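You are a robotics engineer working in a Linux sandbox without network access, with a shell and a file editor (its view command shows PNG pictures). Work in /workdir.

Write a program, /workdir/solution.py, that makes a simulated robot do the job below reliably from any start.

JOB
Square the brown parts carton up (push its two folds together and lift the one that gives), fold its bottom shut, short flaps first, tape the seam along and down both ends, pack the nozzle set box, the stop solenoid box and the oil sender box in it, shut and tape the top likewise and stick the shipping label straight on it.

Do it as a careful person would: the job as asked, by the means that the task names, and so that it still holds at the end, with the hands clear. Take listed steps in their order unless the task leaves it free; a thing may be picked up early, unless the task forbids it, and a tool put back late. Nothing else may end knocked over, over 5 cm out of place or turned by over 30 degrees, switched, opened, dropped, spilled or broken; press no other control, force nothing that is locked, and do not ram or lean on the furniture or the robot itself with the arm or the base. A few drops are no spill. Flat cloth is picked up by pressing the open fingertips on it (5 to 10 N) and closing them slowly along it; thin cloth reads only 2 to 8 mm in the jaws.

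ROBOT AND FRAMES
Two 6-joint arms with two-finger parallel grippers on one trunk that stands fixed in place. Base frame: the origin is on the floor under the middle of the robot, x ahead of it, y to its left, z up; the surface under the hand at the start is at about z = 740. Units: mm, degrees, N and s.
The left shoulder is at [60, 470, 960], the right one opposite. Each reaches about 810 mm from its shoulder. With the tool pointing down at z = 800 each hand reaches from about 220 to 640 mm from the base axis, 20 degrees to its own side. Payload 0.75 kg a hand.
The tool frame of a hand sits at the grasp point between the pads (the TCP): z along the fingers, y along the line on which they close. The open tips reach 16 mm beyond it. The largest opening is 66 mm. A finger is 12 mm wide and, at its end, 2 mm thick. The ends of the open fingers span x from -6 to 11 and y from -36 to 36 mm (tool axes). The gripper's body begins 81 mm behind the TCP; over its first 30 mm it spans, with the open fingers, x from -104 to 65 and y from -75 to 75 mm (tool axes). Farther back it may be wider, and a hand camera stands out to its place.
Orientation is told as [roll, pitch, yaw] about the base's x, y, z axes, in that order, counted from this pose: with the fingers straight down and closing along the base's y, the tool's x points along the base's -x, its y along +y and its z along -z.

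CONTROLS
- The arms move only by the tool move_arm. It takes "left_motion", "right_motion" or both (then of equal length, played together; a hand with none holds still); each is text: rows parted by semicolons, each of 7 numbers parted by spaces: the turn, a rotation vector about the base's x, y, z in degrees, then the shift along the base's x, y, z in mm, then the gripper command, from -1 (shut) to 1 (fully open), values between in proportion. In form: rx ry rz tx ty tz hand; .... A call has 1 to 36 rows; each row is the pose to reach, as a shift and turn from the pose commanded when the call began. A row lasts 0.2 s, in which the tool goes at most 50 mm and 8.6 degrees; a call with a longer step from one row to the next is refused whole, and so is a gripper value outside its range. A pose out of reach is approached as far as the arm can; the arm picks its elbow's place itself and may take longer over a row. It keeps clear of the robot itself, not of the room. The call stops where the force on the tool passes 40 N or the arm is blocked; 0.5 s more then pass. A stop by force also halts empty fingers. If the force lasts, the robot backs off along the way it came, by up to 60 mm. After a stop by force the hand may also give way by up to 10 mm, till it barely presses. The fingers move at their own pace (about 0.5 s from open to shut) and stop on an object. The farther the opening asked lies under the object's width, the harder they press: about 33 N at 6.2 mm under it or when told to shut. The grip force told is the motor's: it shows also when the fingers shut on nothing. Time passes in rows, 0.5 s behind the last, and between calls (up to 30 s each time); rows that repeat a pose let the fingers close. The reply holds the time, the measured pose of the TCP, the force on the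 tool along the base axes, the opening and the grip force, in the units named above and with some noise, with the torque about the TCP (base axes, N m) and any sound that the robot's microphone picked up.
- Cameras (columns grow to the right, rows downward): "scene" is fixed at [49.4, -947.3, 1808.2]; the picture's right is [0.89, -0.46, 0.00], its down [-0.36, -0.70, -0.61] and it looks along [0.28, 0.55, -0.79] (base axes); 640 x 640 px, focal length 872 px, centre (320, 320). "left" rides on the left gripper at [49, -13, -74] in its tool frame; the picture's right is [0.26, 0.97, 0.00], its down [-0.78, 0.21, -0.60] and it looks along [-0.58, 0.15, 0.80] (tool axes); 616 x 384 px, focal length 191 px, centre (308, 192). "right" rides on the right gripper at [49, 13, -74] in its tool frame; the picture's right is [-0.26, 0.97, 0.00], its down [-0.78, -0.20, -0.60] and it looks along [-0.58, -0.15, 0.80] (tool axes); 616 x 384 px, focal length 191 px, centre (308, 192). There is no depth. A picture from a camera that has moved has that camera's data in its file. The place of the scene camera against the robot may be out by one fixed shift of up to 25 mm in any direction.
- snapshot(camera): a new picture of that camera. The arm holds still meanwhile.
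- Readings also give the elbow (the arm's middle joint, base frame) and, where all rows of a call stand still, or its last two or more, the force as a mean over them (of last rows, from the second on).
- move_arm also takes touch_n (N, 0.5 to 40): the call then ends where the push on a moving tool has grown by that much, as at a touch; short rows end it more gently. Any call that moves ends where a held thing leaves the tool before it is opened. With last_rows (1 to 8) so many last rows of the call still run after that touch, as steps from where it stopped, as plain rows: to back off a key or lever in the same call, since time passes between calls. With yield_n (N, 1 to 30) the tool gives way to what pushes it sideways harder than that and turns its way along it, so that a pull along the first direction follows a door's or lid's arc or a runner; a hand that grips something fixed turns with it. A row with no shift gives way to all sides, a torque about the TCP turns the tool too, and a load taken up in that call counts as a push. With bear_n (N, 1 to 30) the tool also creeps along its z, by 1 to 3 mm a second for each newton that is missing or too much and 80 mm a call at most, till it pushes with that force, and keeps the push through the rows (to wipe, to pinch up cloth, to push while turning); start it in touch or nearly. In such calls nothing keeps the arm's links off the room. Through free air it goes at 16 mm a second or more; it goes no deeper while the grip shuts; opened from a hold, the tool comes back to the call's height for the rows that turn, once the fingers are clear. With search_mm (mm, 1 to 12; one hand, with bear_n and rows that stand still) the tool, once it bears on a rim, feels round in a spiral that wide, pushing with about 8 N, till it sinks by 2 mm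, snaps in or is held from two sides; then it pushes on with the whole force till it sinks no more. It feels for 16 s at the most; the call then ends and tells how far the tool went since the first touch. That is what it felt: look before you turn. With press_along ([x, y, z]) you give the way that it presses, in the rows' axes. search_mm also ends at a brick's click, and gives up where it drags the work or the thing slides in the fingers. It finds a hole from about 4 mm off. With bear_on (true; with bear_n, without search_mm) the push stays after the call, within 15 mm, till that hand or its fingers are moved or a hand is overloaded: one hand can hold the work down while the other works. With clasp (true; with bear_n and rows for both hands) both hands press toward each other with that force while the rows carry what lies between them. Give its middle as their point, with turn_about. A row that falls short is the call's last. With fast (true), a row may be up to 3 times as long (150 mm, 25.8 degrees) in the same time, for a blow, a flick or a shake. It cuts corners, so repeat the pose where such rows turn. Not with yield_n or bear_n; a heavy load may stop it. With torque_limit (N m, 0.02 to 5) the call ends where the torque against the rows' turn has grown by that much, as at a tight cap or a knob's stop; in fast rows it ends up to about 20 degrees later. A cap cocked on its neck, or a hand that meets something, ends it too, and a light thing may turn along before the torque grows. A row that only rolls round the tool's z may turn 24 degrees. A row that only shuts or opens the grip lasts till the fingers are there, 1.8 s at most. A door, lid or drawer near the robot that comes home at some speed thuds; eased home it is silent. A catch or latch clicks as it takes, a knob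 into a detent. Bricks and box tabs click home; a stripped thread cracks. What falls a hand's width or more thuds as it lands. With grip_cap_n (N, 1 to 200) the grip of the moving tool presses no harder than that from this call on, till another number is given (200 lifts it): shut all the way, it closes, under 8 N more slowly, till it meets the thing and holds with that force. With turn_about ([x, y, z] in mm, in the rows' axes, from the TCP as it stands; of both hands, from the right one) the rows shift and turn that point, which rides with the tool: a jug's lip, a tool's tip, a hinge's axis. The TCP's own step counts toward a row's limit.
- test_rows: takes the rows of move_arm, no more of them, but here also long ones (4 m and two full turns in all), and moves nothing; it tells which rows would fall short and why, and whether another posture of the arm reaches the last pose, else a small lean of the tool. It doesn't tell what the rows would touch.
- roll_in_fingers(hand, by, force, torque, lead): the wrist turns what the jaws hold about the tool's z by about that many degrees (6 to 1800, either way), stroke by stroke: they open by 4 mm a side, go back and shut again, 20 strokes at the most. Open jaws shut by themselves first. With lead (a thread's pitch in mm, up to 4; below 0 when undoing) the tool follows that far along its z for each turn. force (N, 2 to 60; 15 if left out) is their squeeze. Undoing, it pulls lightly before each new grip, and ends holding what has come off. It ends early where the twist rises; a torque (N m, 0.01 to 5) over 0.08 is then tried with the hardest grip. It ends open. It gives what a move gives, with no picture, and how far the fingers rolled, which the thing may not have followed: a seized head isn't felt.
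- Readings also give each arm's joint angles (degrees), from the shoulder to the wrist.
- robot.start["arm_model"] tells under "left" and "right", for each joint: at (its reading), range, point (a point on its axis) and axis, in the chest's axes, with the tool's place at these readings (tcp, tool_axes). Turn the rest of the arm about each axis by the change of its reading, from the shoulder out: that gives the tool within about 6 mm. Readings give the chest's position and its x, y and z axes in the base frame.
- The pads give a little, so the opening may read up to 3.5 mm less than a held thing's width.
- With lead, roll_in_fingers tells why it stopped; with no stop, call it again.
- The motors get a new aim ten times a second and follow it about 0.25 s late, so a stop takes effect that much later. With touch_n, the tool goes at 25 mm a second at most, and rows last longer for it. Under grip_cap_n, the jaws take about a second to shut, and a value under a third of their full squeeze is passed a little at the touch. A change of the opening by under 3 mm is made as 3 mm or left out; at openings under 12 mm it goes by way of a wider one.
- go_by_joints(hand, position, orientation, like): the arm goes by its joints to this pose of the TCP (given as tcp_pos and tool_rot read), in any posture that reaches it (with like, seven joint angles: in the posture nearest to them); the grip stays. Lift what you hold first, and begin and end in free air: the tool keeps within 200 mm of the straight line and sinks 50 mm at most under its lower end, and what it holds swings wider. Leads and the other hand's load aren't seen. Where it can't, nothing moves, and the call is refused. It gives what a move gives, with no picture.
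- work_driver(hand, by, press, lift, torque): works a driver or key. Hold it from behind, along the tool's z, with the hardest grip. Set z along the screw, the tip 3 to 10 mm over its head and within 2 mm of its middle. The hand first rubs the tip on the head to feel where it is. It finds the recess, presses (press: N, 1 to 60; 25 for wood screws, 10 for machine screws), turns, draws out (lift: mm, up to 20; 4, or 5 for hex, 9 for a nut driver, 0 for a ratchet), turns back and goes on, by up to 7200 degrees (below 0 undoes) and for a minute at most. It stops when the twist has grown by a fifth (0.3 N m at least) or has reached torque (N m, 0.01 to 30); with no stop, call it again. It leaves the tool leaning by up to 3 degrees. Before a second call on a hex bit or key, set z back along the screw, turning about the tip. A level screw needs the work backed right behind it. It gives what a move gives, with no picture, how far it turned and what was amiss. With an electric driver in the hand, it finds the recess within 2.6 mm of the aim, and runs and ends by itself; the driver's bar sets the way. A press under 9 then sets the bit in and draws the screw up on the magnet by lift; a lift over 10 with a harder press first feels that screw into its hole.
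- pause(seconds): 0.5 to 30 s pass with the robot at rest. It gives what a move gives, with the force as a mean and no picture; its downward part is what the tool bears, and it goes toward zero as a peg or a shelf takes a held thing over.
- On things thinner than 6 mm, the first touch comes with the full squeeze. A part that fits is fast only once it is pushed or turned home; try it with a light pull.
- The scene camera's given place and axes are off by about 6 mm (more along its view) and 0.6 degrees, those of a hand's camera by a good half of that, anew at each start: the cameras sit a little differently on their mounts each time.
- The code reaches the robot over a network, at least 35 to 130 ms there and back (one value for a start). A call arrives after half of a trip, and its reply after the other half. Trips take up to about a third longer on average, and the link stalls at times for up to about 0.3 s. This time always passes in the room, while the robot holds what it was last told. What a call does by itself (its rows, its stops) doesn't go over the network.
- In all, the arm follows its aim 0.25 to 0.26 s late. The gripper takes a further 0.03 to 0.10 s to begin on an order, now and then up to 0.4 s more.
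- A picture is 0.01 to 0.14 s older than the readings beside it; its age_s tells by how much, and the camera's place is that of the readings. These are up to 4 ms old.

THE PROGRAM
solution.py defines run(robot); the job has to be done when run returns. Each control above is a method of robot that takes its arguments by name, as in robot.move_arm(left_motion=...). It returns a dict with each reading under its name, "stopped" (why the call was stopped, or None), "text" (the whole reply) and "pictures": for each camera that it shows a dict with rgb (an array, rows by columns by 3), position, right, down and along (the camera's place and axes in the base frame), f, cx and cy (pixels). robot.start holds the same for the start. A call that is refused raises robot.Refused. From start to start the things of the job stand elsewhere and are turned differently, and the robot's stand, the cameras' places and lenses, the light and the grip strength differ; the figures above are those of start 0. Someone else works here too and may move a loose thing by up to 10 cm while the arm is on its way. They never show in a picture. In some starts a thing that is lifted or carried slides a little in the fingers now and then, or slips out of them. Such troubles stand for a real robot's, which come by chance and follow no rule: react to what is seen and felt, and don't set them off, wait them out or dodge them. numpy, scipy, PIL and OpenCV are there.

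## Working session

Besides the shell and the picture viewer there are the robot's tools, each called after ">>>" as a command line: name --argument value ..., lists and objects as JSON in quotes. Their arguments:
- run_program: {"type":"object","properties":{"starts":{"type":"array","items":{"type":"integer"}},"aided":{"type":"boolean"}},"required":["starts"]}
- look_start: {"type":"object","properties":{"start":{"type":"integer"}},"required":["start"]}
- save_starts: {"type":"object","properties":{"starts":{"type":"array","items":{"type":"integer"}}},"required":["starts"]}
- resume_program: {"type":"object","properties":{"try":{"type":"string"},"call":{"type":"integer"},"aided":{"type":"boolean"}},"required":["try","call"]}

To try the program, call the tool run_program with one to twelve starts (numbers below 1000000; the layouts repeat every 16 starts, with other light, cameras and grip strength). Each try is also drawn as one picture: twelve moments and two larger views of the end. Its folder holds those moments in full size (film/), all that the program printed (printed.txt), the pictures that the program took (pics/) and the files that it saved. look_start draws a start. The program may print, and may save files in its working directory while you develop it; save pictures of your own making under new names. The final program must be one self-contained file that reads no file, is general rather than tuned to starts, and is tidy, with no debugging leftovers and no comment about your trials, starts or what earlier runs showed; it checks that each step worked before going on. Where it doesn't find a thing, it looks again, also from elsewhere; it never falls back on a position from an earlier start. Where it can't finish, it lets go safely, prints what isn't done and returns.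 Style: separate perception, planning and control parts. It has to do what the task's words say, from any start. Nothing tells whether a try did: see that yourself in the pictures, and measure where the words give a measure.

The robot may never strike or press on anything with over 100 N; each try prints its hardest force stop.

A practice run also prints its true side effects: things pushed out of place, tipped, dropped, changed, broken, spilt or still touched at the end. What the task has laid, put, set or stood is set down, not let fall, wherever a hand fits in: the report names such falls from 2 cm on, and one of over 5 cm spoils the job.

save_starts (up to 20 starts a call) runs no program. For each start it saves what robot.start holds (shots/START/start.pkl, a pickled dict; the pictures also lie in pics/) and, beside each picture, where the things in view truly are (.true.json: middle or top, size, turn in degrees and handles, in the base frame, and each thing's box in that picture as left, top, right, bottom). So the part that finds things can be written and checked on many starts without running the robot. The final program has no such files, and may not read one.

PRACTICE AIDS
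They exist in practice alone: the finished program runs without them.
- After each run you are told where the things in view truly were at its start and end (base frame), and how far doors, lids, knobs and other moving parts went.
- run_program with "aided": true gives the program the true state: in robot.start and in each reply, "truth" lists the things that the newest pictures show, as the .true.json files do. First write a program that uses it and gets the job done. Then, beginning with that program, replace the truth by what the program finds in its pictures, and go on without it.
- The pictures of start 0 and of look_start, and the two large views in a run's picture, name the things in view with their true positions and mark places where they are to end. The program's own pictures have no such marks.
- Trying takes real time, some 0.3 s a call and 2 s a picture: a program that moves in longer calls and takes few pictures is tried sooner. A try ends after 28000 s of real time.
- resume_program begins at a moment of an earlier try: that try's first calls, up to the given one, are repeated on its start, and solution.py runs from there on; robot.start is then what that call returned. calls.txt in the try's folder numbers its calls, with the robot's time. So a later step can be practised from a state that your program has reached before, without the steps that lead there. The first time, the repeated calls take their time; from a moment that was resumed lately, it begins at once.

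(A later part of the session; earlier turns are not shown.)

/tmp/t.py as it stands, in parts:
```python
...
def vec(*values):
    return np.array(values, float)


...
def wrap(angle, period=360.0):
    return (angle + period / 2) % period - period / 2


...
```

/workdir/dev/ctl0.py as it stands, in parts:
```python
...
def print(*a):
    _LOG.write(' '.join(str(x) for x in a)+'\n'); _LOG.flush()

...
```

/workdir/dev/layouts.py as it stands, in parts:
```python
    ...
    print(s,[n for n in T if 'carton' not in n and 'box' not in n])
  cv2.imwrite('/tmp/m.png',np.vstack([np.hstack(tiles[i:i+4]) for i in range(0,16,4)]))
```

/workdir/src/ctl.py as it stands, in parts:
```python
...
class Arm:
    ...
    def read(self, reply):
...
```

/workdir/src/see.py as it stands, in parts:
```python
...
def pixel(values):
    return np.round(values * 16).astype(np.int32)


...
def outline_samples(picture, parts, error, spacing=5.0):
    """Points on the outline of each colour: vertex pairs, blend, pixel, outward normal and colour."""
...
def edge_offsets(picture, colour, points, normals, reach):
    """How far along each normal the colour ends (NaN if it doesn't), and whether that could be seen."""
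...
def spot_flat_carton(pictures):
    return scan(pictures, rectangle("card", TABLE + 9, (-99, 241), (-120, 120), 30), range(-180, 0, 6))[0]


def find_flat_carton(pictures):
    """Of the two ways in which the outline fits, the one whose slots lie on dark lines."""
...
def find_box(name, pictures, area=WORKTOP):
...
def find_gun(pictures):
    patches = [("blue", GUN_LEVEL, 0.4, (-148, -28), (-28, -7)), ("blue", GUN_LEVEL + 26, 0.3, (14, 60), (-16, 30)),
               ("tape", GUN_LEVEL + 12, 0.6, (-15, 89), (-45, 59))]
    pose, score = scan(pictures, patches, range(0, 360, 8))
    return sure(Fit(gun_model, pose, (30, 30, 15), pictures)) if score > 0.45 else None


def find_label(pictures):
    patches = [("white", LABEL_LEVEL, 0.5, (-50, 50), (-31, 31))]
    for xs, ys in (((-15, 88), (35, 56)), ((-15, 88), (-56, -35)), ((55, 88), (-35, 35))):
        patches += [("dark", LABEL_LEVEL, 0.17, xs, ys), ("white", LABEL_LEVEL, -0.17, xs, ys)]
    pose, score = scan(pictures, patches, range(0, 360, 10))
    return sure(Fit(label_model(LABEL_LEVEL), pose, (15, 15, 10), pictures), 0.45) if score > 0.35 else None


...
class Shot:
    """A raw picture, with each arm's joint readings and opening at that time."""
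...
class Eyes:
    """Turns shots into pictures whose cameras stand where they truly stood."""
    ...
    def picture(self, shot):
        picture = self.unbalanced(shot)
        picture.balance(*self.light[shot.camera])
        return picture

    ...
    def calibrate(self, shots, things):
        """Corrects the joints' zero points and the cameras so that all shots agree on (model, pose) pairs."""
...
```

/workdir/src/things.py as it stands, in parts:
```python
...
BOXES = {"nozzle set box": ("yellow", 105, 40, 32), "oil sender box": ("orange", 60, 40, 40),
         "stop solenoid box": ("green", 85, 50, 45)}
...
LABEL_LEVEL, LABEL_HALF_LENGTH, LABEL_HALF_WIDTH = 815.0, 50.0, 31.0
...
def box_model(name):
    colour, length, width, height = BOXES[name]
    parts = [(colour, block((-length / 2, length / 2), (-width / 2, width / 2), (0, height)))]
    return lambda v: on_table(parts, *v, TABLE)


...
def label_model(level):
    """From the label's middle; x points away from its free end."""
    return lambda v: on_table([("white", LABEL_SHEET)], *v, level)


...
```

```bash
cd /workdir; cat > dev/vis.py <<'E'
import pickle,json,glob,sys,time,os
for _n in ('geo','things','see','plan'): exec(compile(open('/workdir/src/%s.py'%_n).read(),_n+'.py','exec'))
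np.set_printoptions(precision=1,suppress=True,linewidth=170)
def load(run):
    out=[]
    with open(f'/workdir/runs/{run}/shots.pkl','rb') as f:
        while True:
            try: n,c,d,arms,T=pickle.load(f)
            except EOFError: return out
            d['rgb']=cv2.imdecode(d['rgb'],1); s=Shot(c,d,arms); s.n=n; s.T=T; out.append(s)
def alltruth(S):
    T={}
    for s in S: T.update(s.T)
    return T
def draw(P,parts,err=None,scale=1,hid=True,im=None,col=None):
    if im is None:
        im=cv2.resize(P.rgb[:,:,::-1].clip(0,255).astype(np.uint8),None,fx=scale,fy=scale,interpolation=cv2.INTER_CUBIC)
        if hid:
            cs,_=cv2.findContours(P.hidden,cv2.RETR_LIST,cv2.CHAIN_APPROX_SIMPLE); cv2.drawContours(im,[(c*scale).astype(np.int32) for c in cs],-1,(255,0,255),1)
    if parts:
        a,b,bl,pts,nr,cols=outline_samples(P,parts,err,3)
        for c in set(cols):
            k=cols==c; off,seen=edge_offsets(P,c,pts[k],nr[k],3)
            for p,o,s in zip(pts[k],off,seen):
                if np.abs(p).max()<3000: cv2.circle(im,tuple(pixel((p+.5)*scale-.5).tolist()),10,col or ((0,255,0) if abs(o)<2.5 else (0,0,255) if s else (255,128,0)),-1,cv2.LINE_AA,4)
    return im
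def tile(ims,cols,out='/tmp/m.png',scale=1):
    h=max(i.shape[0] for i in ims); w=max(i.shape[1] for i in ims)
    ims=[np.pad(i,((0,h-i.shape[0]),(0,w-i.shape[1]),(0,0))) for i in ims]
    while len(ims)%cols: ims.append(ims[0]*0)
    im=np.vstack([np.hstack(ims[i:i+cols]) for i in range(0,len(ims),cols)])
    cv2.imwrite(out,cv2.resize(im,None,fx=scale,fy=scale,interpolation=cv2.INTER_AREA))
pv=lambda t:vec(*t['centre'][:2],t['yaw'])
E
cat > /tmp/d1.py <<'E'
exec(open('/workdir/dev/vis.py').read())
def err(p,t,per=360):
    if p is None: return 'NONE'
    d=p-pv(t); d[2]=wrap(d[2],per); return '%.0f,%.0f,%.0f'%tuple(d)
LAY={}
for st in (0,1,3,4,8,9,10,11,12,13,14,15):
    S=load(f'072_start{st}'); T=alltruth(S); t0=time.time()
    LAY[st]={n:pv(T[n]).tolist() for n in T if 'carton ' not in n}
    E=Eyes(S); P=[E.picture(s) for s in S]
    f1=E.calibrate(S,[(flat_carton,spot_flat_carton(P))]); P=[E.picture(s) for s in S]
    def findall(P): return dict(carton=find_flat_carton(P),gun=find_gun(P),label=find_label(P),**{n:find_box(n,P) for n in BOXES})
    D=findall(P); M=dict(carton=flat_carton,gun=gun_model,label=label_model(LABEL_LEVEL),**{n:box_model(n) for n in BOXES})
    ks=[k for k in D if D[k] is not None]
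    f2=E.calibrate(S,[(M[k],D[k]) for k in ks]); D.update(zip(ks,f2.values.reshape(-1,3)))
    if D['label'] is not None: D['label']=D['label']-(0,0,90)
    print(st,'%.2f %.2f'%(f1.agreement,f2.agreement),'C',err(D['carton'],T['carton']),'G',err(D['gun'],T['blue tape gun']),'L',err(D['label'],T['shipping label']),'B',*[err(D[n],T[n],180) for n in BOXES],E.offsets['left'],E.offsets['right'],round(time.time()-t0,1),LAY[st].get('leaflet'))
json.dump(LAY,open('/workdir/dev/lay.json','w'))
E
python3 /tmp/d1.py
```

```text
0 0.98 0.89 C 3,3,-0 G 3,1,0 L NONE B NONE NONE 3,3,0 [ 0.7 -0.1  0.  -2.6 -0.7  0.1] [-0.  -0.  -0.2  0.8 -0.1  0.8] 7.5 None
1 0.99 0.91 C 7,-4,0 G 4,-6,1 L 7,-2,179 B 7,-2,0 8,-3,-1 7,-1,-0 [ 0.1 -0.5 -0.1  1.1 -2.9  0.5] [-0.9  0.2 -0.5 -0.2  0.3 -1.3] 7.2 None
3 0.99 0.97 C -3,-0,0 G NONE L NONE B -3,4,-1 -2,-1,-1 -2,3,-1 [-1.8 -0.4 -0.3  4.6  1.8 -4.1] [-0.3  0.4 -0.  -1.3  1.8  0.7] 6.5 None
4 0.92 0.93 C -5,-2,-0 G -3,-1,0 L NONE B -5,-1,-0 -5,1,-0 -5,-0,-0 [ 0.3 -0.4 -0.2 -0.8  2.   0.6] [ 0.4  0.1 -0.  -2.5  1.6 -5.2] 6.6 None
8 0.99 0.94 C -0,0,-0 G -1,-0,-0 L 1,1,180 B 1,0,-0 1,1,-0 2,-0,-0 [-1.2 -0.5  0.3  2.7 -0.2 -1. ] [-1.2  0.1 -0.2  2.1  0.6  1. ] 7.2 None
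9 0.96 0.93 C -2,0,0 G 1,2,-0 L -2,3,-180 B -3,1,1 -2,2,1 -3,3,0 [ 0.4 -0.3  0.  -1.3  0.1  0.5] [ 1.6  0.5 -0.5 -3.9  0.6  0.5] 7.3 None
10 0.98 0.90 C 0,-1,-0 G -1,-3,0 L 1,2,-180 B 0,2,-0 1,-0,-0 -0,1,-1 [-1.3 -0.4  0.1  2.8  0.9 -2.4] [ 0.5  0.3 -0.5 -2.3  1.2 -1.2] 7.3 None
11 0.99 0.88 C 1,-2,-0 G -1,-4,1 L 1,0,179 B NONE 1,-1,0 2,-2,1 [-1.1 -0.3  0.5  2.3 -0.4  0.8] [-0.9 -0.1  0.   1.5  0.4  0. ] 6.7 None
12 0.99 0.90 C 2,-3,-1 G -4,-5,0 L NONE B 5,-0,-1 5,-4,-1 4,-2,-0 [-1.3 -0.7 -0.2  4.1 -0.4 -1.4] [-1.1  0.2 -0.3  0.4  1.  -2. ] 7.1 None
13 0.96 0.86 C 0,9,0 G 3,11,1 L NONE B NONE -1,10,1 -2,12,1 [-0.2  0.2  0.1 -3.5  2.4  1. ] [-0.9 -0.1 -0.   4.9 -1.6 -2. ] 7.1 None
14 0.97 0.90 C 3,3,1 G 2,3,0 L NONE B 3,4,-0 2,5,1 3,5,-1 [ 0.8 -0.1  0.2 -3.2 -0.5 -0.9] [-0.6 -0.1 -0.3  2.3  0.3 -0.6] 7.0 NoneTraceback (most recent call last):
  File "/tmp/d1.py", line 16, in <module>
    print(st,'%.2f %.2f'%(f1.agreement,f2.agreement),'C',err(D['carton'],T['carton']),'G',err(D['gun'],T['blue tape gun']),'L',err(D['label'],T['shipping label']),'B',*[err(D[n],T[n],180) for n in BOXES],E.offsets['left'],E.offsets['right'],round(time.time()-t0,1),LAY[st].get('leaflet'))
                                                                                                       ~^^^^^^^^^^^^^^^^^
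KeyError: 'blue tape gun'
```

```bash
cd /workdir; ls; ls src dev; wc -l src/*; cat dev/mk.sh; cat src/geo.py
```

```text
__pycache__
dev
pics
runs
shots
solution.py
src
start0
dev:
ctl0.py
e1.py
e2.py
e3.py
e4.py
e5.py
e6.py
e7.py
gun0.py
kin.py
last.sh
layouts.py
lib0.py
log.sh
mk.sh
mont.py
rect.py
sq0.py
vis.py

src:
ctl.py
dev.py
geo.py
plan.py
see.py
things.py
  155 src/ctl.py
   50 src/dev.py
  136 src/geo.py
   30 src/plan.py
  436 src/see.py
  133 src/things.py
  940 total
#!/bin/bash
# build an experiment: stdin is appended to the libs
cd /workdir; cat src/geo.py src/things.py src/see.py src/plan.py src/ctl.py $(ls src/job.py 2>/dev/null) src/dev.py "$@" - > solution.py; python3 -m py_compile solution.py
import math

import cv2
import numpy as np
from scipy.optimize import least_squares
from scipy.spatial.transform import Rotation

# ======================================================================================
# Geometry
# ======================================================================================

X, Y, Z = np.eye(3)
TOOL_DOWN = np.diag([-1.0, 1.0, -1.0])


def vec(*values):
    return np.array(values, float)


def norm(v):
    return float(np.linalg.norm(v))


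def unit(v):
    return np.asarray(v, float) / norm(v)


def sin(degrees):
    return math.sin(math.radians(degrees))


def cos(degrees):
    return math.cos(math.radians(degrees))


def heading(v):
    return math.degrees(math.atan2(v[1], v[0]))


def wrap(angle, period=360.0):
    return (angle + period / 2) % period - period / 2


def from_rotvec(w):
    return cv2.Rodrigues(np.radians(w))[0]


def rotvec(R):
    return Rotation.from_matrix(R).as_rotvec(degrees=True)


def turn(axis, degrees):
    return from_rotvec(unit(axis) * degrees)


def from_rpy(rpy):
    return Rotation.from_euler("xyz", rpy, degrees=True).as_matrix() @ TOOL_DOWN


def tool_axes(fingers, closing):
    """The tool's orientation with its z along `fingers` and its y as near as can be to `closing`."""
    z = unit(fingers)
    y = unit(closing - np.dot(closing, z) * z)
    return np.column_stack([np.cross(y, z), y, z])


class Frame:
    """A level frame: an origin and a heading."""

    def __init__(self, origin, yaw):
        self.origin, self.yaw = np.array(origin, float), yaw
        self.R = turn(Z, yaw)
        self.x, self.y = self.R[:, 0], self.R[:, 1]

    def at(self, x, y, z=0.0):
        return self.origin + self.R @ vec(x, y, z)

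    def local(self, points):
        return (points - self.origin) @ self.R


# ======================================================================================
# Arm model (poses are those of the point between the fingertips)
# ======================================================================================

HANDS = ("left", "right")
SHOULDER = {"left": vec(60, 470, 960), "right": vec(60, -470, 960)}
MIRROR = {"left": -1, "right": 1}
UPPER_ARM, FOREARM, ELBOW_BEND = 305.9, 300.0, 11.31
TIP = 16.0
WRIST_TO_TIP = 199.8 + TIP
JOINT_RANGE = np.array([[-175, 175], [-104, 70], [2, 178], [-175, 175], [-105, 126], [-175, 175]], float)
FULL_OPENING = 66.0


def reach_left(hand, p, R):
    """How much farther the wrist could go from the shoulder."""
    return UPPER_ARM + FOREARM - norm(p - WRIST_TO_TIP * R[:, 2] - SHOULDER[hand])


def inverse_kinematics(hand, p, R, flipped=False):
    def corner(a, b, opposite):
        return math.acos(max(-1.0, min(1.0, (a * a + b * b - opposite * opposite) / (2 * a * b))))

    w = p - WRIST_TO_TIP * R[:, 2] - SHOULDER[hand]
    q1 = math.atan2(w[1], w[0])
    bend = math.radians(ELBOW_BEND)
    q2 = math.atan2(math.hypot(w[0], w[1]), w[2]) - corner(UPPER_ARM, norm(w), FOREARM) - bend
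    q3 = math.pi - corner(UPPER_ARM, FOREARM, norm(w)) + bend
    M = (turn(Z, math.degrees(q1)) @ turn(Y, math.degrees(q2 + q3))).T @ R
    s, m = -1 if flipped else 1, MIRROR[hand]
    q4 = math.atan2(s * M[1, 2], s * M[0, 2])
    q5 = s * math.acos(max(-1.0, min(1.0, M[2, 2])))
    q6 = math.atan2(s * M[2, 1], -s * M[2, 0])
    return np.degrees([m * q1, q2, q3, m * q4, q5, m * q6])


def nearest_joints(hand, p, R, near):
    options = [near + wrap(inverse_kinematics(hand, p, R, flipped) - near) for flipped in (False, True)]
    return min(options, key=lambda q: np.abs(q - near).sum())


def forward_kinematics(hand, q):
    m = MIRROR[hand]
    R = turn(Z, m * q[0]) @ turn(Y, q[1])
    elbow = SHOULDER[hand] + R @ vec(sin(ELBOW_BEND), 0, cos(ELBOW_BEND)) * UPPER_ARM
    R = R @ turn(Y, q[2])
    wrist = elbow + R[:, 2] * FOREARM
    R = R @ turn(Z, m * q[3]) @ turn(Y, q[4]) @ turn(Z, m * q[5])
    return wrist + R[:, 2] * WRIST_TO_TIP, R


def joint_give(q):
    """Per joint: how far it sags off its command, and how far friction lets it trail (degrees)."""
    lever = abs(UPPER_ARM * sin(q[1] + ELBOW_BEND) + FOREARM * sin(q[1] + q[2])) / 400
    return vec(0, 1.15 * lever, 0.4, 0, -0.13, 0), vec(0.22, 0.35 + 0.7 * lever, 0.55, 0.25, 0.3, 0.27)
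```

```bash
cd /workdir; cat src/things.py; cat src/plan.py; cat src/ctl.py; cat src/dev.py
```

```text
# ======================================================================================
# Shapes. A solid is convex and given by its corners; a model maps parameters to (colour, solid) pairs.
# ======================================================================================

TABLE = 740.0
HALF_LENGTH, HALF_WIDTH, HALF_HEIGHT, HALF_CARD, FLAP = 102.0, 71.75, 50.5, 1.75, 71.5
UPRIGHT_TOP = TABLE + 2 * (HALF_HEIGHT + HALF_CARD)
UPTURNED_TOP = UPRIGHT_TOP + FLAP - HALF_CARD
BOXES = {"nozzle set box": ("yellow", 105, 40, 32), "oil sender box": ("orange", 60, 40, 40),
         "stop solenoid box": ("green", 85, 50, 45)}
GUN_LEVEL, GUN_ROLLER, GUN_ROLL = 769.0, vec(141.5, -52, 0), vec(37, 7, 0)
LABEL_LEVEL, LABEL_HALF_LENGTH, LABEL_HALF_WIDTH = 815.0, 50.0, 31.0


def block(xs, ys, zs):
    return np.array([(x, y, z) for x in xs for y in ys for z in zs], float)


def rod(a, b, radius, sides=8):
    axis = unit(b - a)
    across = unit(np.cross(axis, X if abs(axis[0]) < 0.8 else Y))
    angles = np.linspace(0, 2 * np.pi, sides, endpoint=False)[:, None]
    ring = radius * (np.cos(angles) * across + np.sin(angles) * np.cross(axis, across))
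    return np.vstack([a + ring, b + ring])


def placed(solid, origin, R):
    return origin + solid @ R.T


def on_table(parts, x, y, yaw, z=0.0):
    R = turn(Z, yaw)
    return [(colour, placed(solid, vec(x, y, z), R)) for colour, solid in parts]


def finger_wedges(opening):
    """The pointed ends of the fingers, in the tool's axes from the point between the fingertips."""
    wedge = np.vstack([block((-2.3, 8.4), (0, 2), (-0.4,)), block((-11.4, 26.7), (0, 19.3), (-70,))]) + Y * opening / 2
    return [wedge, wedge * (1, -1, 1)]


def finger_solids(opening):
    finger = np.vstack([block((-5, 11), (-1, 4), (1,)), block((-14, 23), (-1, 28), (-48,)),
                        block((-18, 26), (-1, 42), (-80,))]) + Y * opening / 2
    return [finger, finger * (1, -1, 1)]


HAND_BODY = [block((-35, 25), (-75, 75), (-135, -97)), block((0, 70), (-28, 28), (-150, -92)),
             block((-122, -30), (-25, 25), (-170, -118)), rod(vec(0, 0, -130), vec(0, 0, -230), 42)]


def arm_solids(hand, p, R, opening):
    q = inverse_kinematics(hand, p, R)
    swivel = turn(Z, MIRROR[hand] * q[0]) @ turn(Y, q[1])
    elbow = SHOULDER[hand] + swivel @ vec(sin(ELBOW_BEND), 0, cos(ELBOW_BEND)) * UPPER_ARM
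    links = [rod(SHOULDER[hand] - 130 * Z, SHOULDER[hand] + 30 * Z, 75), rod(SHOULDER[hand], elbow, 50),
             rod(elbow - 45 * swivel[:, 1], elbow + 45 * swivel[:, 1], 65), rod(elbow, p - WRIST_TO_TIP * R[:, 2], 45)]
    return links + [placed(solid, p, R) for solid in HAND_BODY + finger_solids(opening)]


def box_model(name):
    colour, length, width, height = BOXES[name]
    parts = [(colour, block((-length / 2, length / 2), (-width / 2, width / 2), (0, height)))]
    return lambda v: on_table(parts, *v, TABLE)


GUN_PARTS = [("blue", block((-153, -23), (-30, -5), (-15, 15))),
             ("tape", rod(GUN_ROLL - 24 * Z, GUN_ROLL + 24 * Z, 54.5, 20)),
             ("tape", np.array([(x, y, z) for x, y in ((85, 31), (84, 30), (130, -57)) for z in (-24, 24)], float))]


def gun_model(v):
    return on_table(GUN_PARTS, *v, GUN_LEVEL)


LABEL_SHEET = block((-LABEL_HALF_LENGTH, LABEL_HALF_LENGTH), (-LABEL_HALF_WIDTH, LABEL_HALF_WIDTH), (0,))
FEEDER = block((-27, 93), (-59, 59), (TABLE - LABEL_LEVEL, 0))


def label_model(level):
    """From the label's middle; x points away from its free end."""
    return lambda v: on_table([("white", LABEL_SHEET)], *v, level)


FLAT_SOLIDS = [block((-99, 241), (-50, 50), (1, 9)), block((-97, 39), (-118.5, 118.5), (5, 9)),
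               block((43, 239), (-122, 122), (8, 11)), block((-97, 99), (-122, 122), (0, 3.5))]


def flat_carton(v):
    """From the middle of the wall that lies underneath; x runs from the fold that stays to the one that lifts."""
    return on_table([("card", solid) for solid in FLAT_SOLIDS], *v, TABLE)


def carton_solids(upper, lower, corner=90.0):
    """Walls and flaps about the carton's middle, z along the tube. Flaps go by their side: +x, -x, +y, -y."""
    slant = vec(cos(corner), sin(corner), 0)
    sides = [(X * HALF_LENGTH, slant, HALF_WIDTH, HALF_HEIGHT - 3.5), (slant * HALF_WIDTH, -X, HALF_LENGTH, HALF_HEIGHT)]
    solids = []
    for i, (middle, along, half, crease) in enumerate(sides):
        for j, sign in enumerate((1, -1)):
            outward = sign * np.cross(along, Z)
            wall = block((-half, half), (-HALF_CARD, HALF_CARD), (-crease, crease))
            solids.append(placed(wall, sign * middle, np.column_stack([along, outward, Z])))
            for up, angle in ((Z, upper[2 * i + j]), (-Z, lower[2 * i + j])):
                flap = block((3 - half, half - 3), (-HALF_CARD, HALF_CARD), (0, FLAP))
                axes = [along, outward * cos(angle) + up * sin(angle), up * cos(angle) - outward * sin(angle)]
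                solids.append(placed(flap, sign * middle + up * crease, np.column_stack(axes)))
    return solids


OPEN, SHUT = (0, 0, 0, 0), (90, 90, 90, 90)


def lying_carton(v):
    """Placed like the flat carton, and opened to the angle v[3]."""
    middle = vec(HALF_WIDTH * cos(v[3]), 0, HALF_CARD + HALF_WIDTH * sin(v[3]))
    solids = [placed(solid, middle, turn(X, 90)) for solid in carton_solids(OPEN, OPEN, v[3])]
    return on_table([("card", solid) for solid in solids], *v[:3], TABLE)


def standing_carton(top):
    """Parameters: the place, the heading of the long side and the angles of the four upper flaps."""
    lower = SHUT if top == UPRIGHT_TOP else OPEN
    return lambda v: on_table([("card", solid) for solid in carton_solids(v[3:7], lower)], *v[:3],
                              top - HALF_HEIGHT - HALF_CARD)


def tipped_carton(v):
    """On an end wall, with the shut bottom towards its x."""
    solids = [solid @ turn(Y, -90).T for solid in carton_solids(OPEN, SHUT)]
    return on_table([("card", solid) for solid in solids], *v, TABLE + HALF_LENGTH + HALF_CARD)


# ======================================================================================
# Planning: poses
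# ======================================================================================

def facing(bearing, pitch=0.0):
    """The tool pointing down, pitched forward along a bearing."""
    return turn(Z, bearing) @ turn(Y, -pitch) @ TOOL_DOWN


def within_reach(hand, p, R, spare=25.0):
    short = spare - reach_left(hand, p, R)
    return p + max(short, 0) * unit(SHOULDER[hand] + WRIST_TO_TIP * R[:, 2] - p)


def viewpoint(hand, target, bearing, pitch, distance):
    """A pose from which the hand's camera sees the target clear of the fingers."""
    R = facing(bearing, pitch)
    p = vec(*target) - R @ (vec(49, 0, -90) + distance * vec(-sin(13), 0, cos(13)))
    return within_reach(hand, p, R), R, FULL_OPENING


# For each hand: the target's x and y, the bearing, the pitch and the distance.
SURVEY = [((330, 200, 0, 0, 440), (330, -330, 0, 0, 440)),
          ((540, 150, 0, 18, 470), (520, -380, 0, 15, 450)),
          ((400, 100, 45, 10, 400), (420, -380, -50, 10, 400)),
          ((430, 20, -45, 15, 420), (420, -170, 45, 15, 420)),
          ((400, -30, -90, 20, 420), (400, -220, 90, 20, 400)),
          ((420, -100, -75, 42, 520), (420, -120, 70, 40, 500))]


# ======================================================================================
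# Control
# ======================================================================================

ROWS_PER_CALL, ROW_SHIFT, ROW_TURN = 36, 49.0, 8.4


def between(a, b, share):
    """The pose that lies a share of the way from pose a to pose b."""
    return a[0] + (b[0] - a[0]) * share, from_rotvec(rotvec(b[1] @ a[1].T) * share) @ a[1]


def steps_needed(a, b, shift, angle):
    return max(1, math.ceil(norm(b[0] - a[0]) / shift), math.ceil(norm(rotvec(b[1] @ a[1].T)) / angle))


class Arm:
    """One arm: what it reads, where it is meant to be, and the command that brings it there."""

    def __init__(self, name, reply):
        self.name, self.offsets = name, np.zeros(6)
        self.read(reply)
        self.opening = min(FULL_OPENING, self.width)
        self.lead = vec(0, 0.1, 0.1, 0, 0, 0)
        self.rebase()

    def read(self, reply):
        R = from_rpy(reply[self.name + "_tool_rot"])
        self.told = vec(*reply[self.name + "_tcp_pos"]) + TIP * R[:, 2], R
        self.force = vec(*reply[self.name + "_ft_force"])
        self.width = reply[self.name + "_gripper_width"]
        angles = reply[self.name + "_joint angles"]
        self.joints = nearest_joints(self.name, *self.told, vec(*angles[:2], *angles[3:])) + self.offsets
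        self.p, self.R = forward_kinematics(self.name, self.joints)

    def correct(self, offsets):
        """From now on, poses are true ones: the joints stand by `offsets` off their readings."""
        self.joints, self.offsets = self.joints + offsets - self.offsets, offsets
        self.p, self.R = forward_kinematics(self.name, self.joints)
        self.rebase()

    def command_for(self, q, lead):
        sag, trail = joint_give(q)
        return forward_kinematics(self.name, q - self.offsets - sag + trail * lead)

    def rebase(self):
        """In free air: takes the pose as read for the goal, and infers the command from it."""
        self.goal, self.goal_joints = (self.p, self.R), self.joints
        self.command = self.command_for(self.joints, self.lead)

    def halted(self):
        """After a stop the robot commands the pose at which it stands."""
        sag, trail = joint_give(self.joints)
        self.lead = np.clip(sag / trail, -1, 1)
        self.goal, self.goal_joints = (self.p, self.R), self.joints
        self.command = self.told

    def aim(self, pose):
        """The command for the next goal: each joint is led by as much as friction holds it back."""
        q = nearest_joints(self.name, *pose, self.goal_joints)
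        self.lead = np.clip(self.lead + (q - self.goal_joints) / 0.12, -1, 1)
        self.goal, self.goal_joints = pose, q
        return self.command_for(q, self.lead)

    def lag(self):
        return self.goal[0] - self.p


class Rig:
    """Both arms and the cameras. A waypoint is (position, orientation, opening); None keeps a part."""

    def __init__(self, robot):
        self.robot, self.reply = robot, robot.start
        self.arms = {name: Arm(name, robot.start) for name in HANDS}
        self.left, self.right = self.arms["left"], self.arms["right"]

    def take(self, reply):
        self.reply = reply
        for arm in self.arms.values():
            arm.read(reply)

    def shoot(self, *cameras):
        arms = {name: (arm.joints - arm.offsets, arm.width) for name, arm in self.arms.items()}
        return [Shot(camera, self.robot.snapshot(camera=camera)["pictures"][camera], arms) for camera in cameras]

    def move(self, left=None, right=None, step=40.0, swing=7.0, dwell=0, free=False, **options):
        """Straight moves through waypoints, `step` mm and `swing` degrees a row. False if stopped."""
        routes = {name: route if isinstance(route, list) else [route]
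                  for name, route in (("left", left), ("right", right)) if route is not None}
        last = {name: (*self.arms[name].goal, self.arms[name].opening) for name in routes}
        paths = {name: [] for name in routes}
        for i in range(max(map(len, routes.values()))):
            ends = {}
            for name, route in routes.items():
                given = (*route[min(i, len(route) - 1)], None, None)
                ends[name] = tuple(old if new is None else new for new, old in zip(given, last[name]))
            n = max(steps_needed(last[name], ends[name], step, swing) for name in routes)
            for name, end in ends.items():
                paths[name] += [(*between(last[name], end, k / n), end[2]) for k in range(1, n + 1)]
            last = ends
        return self.follow({name: path + path[-1:] * dwell for name, path in paths.items()}, free, **options)

    def travel(self, left=None, right=None):
        """A move through free air in which every joint turns evenly."""
        ends = {name: end for name, end in (("left", left), ("right", right)) if end is not None}
        lines, n = {}, 1
        for name, end in ends.items():
            first = self.arms[name].goal_joints
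            lines[name] = first, inverse_kinematics(name, end[0], end[1]) - first
            poses = [forward_kinematics(name, first + lines[name][1] * k / 12) for k in range(13)]
            n = max(n, *(steps_needed(a, b, 44 / 12, 7.6 / 12) for a, b in zip(poses, poses[1:])))
        return self.follow({name: [(*forward_kinematics(name, first + change * k / n), ends[name][2])
                                   for k in range(1, n + 1)] for name, (first, change) in lines.items()}, True)

    def settle(self, tolerance=1.5, **poses):
        """In free air: corrects until the hands read the given poses."""
        for _ in range(3):
            if all(norm(self.arms[name].p - pose[0]) < tolerance for name, pose in poses.items()):
                return
            self.move(free=True, **poses)

    def follow(self, paths, free, **options):
        rows = {name: [] for name in paths}
        last = {name: self.arms[name].command for name in paths}
        for i in range(max(map(len, paths.values()))):
            aims = {name: self.arms[name].aim(path[i][:2]) for name, path in paths.items()}
            n = max(steps_needed(last[name], aims[name], ROW_SHIFT, ROW_TURN) for name in paths)
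            for name, aim in aims.items():
                rows[name] += [(*between(last[name], aim, k / n), paths[name][i][2]) for k in range(1, n + 1)]
            last = aims
        for first in range(0, max(map(len, rows.values())), ROWS_PER_CALL):
            if not self.send({name: part[first:first + ROWS_PER_CALL] for name, part in rows.items()}, options):
                return False
        if free:
            for name in paths:
                self.arms[name].rebase()
        return True

    def send(self, rows, options):
        motions = {}
        for name, part in rows.items():
            p0, R0 = self.arms[name].command
            motions[name + "_motion"] = ";".join(
                " ".join("%.3f" % v for v in (*rotvec(R @ R0.T), *(p - p0 - TIP * (R - R0)[:, 2]),
                                              2 * opening / FULL_OPENING - 1)) for p, R, opening in part)
        self.take(self.robot.move_arm(**motions, **options))
        done = not self.reply["stopped"] and "out of reach" not in self.reply["text"]
        for name, part in rows.items():
            arm = self.arms[name]
            arm.command, arm.opening = part[-1][:2], part[-1][2]
            if not done:
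                arm.halted()
        return done


# ---- dev only
import pickle, time
np.set_printoptions(precision=1,suppress=True,linewidth=150)
_LOG=open('log.txt','w')
def log(*a):
    _LOG.write(' '.join(str(x) for x in a)+'\n'); _LOG.flush()
def fm(v,k=0): return ','.join('%.*f'%(k,x) for x in v)
_N=[0]; TRUTH={}; _SHOTS=open('shots.pkl','wb')
_send0=Rig.send
def _send(s,rows,options):
    ok=_send0(s,rows,options); _N[0]+=1
    if not ok: log('  STOP#%d'%_N[0],str(s.reply['stopped'])[:70],[l[:160] for l in s.reply['text'].split('\n') if 'out of reach' in l])
    snd=[l for l in s.reply['text'].split('\n') if 'sound' in l.lower() or 'heard' in l.lower()]
    if snd: log('  SND#%d'%_N[0],snd)
    return ok
Rig.send=_send
_aim0=Arm.aim; _W={}
def _aim(s,pose):
    c=_aim0(s,pose); q=s.goal_joints-s.offsets; sl=reach_left(s.name,*pose)
    if (sl<6 or (q<JOINT_RANGE[:,0]+1).any() or (q>JOINT_RANGE[:,1]-1).any()) and _W.get(s.name)!=_N[0]:
        _W[s.name]=_N[0]; log('  IKWARN#%d'%_N[0],s.name,q.round(),round(sl))
    return c
Arm.aim=_aim
def _shoot(s,*cams):
    arms={n:(a.joints-a.offsets,a.width) for n,a in s.arms.items()}; out=[]
    for c in cams:
        rep=s.robot.snapshot(camera=c); _N[0]+=1; d=rep['pictures'][c]; out.append(Shot(c,d,arms))
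        T={t['name'].replace('brown parts ',''):t for t in rep.get('truth',[])}
        for t in T.values(): t['n']=_N[0]
        TRUTH.update(T)
        pickle.dump((_N[0],c,{**d,'rgb':cv2.imencode('.png',d['rgb'])[1]},arms,T),_SHOTS); _SHOTS.flush()
    return out
Rig.shoot=_shoot
def show(r,tag='',hands='lr'):
    o='#%d %s'%(_N[0],tag)
    for a in r.arms.values():
        if a.name[0] in hands: o+=' |%s p%s e%s F%s w%.0f'%(a.name[0],fm(a.p),fm(-a.lag()),fm(a.force),a.width)
    log(o)
def truth(r,cam='scene'):
    if cam: r.shoot(cam)
    return {k:t for k,t in TRUTH.items() if t['n']>=_N[0]-(0 if cam else 2)}
def state(r,cam='scene',watch=('carton',)):
    T=truth(r,cam); o=[]
    for n,t in T.items():
        if 'now' in t and ('flap' in n and abs(t['now'])>2 or 'left wall' in n): o.append('%s=%.0f'%(''.join(w[0] for w in n.split()[1:]),t['now']))
    for n in watch:
        if n in T: o.append('%s(%d,%d,%d)y%dt%d'%(n.split()[-1].upper(),*T[n]['centre'],T[n]['yaw'],T[n]['tilt']))
    log('    ',' '.join(sorted(o))); return T
```

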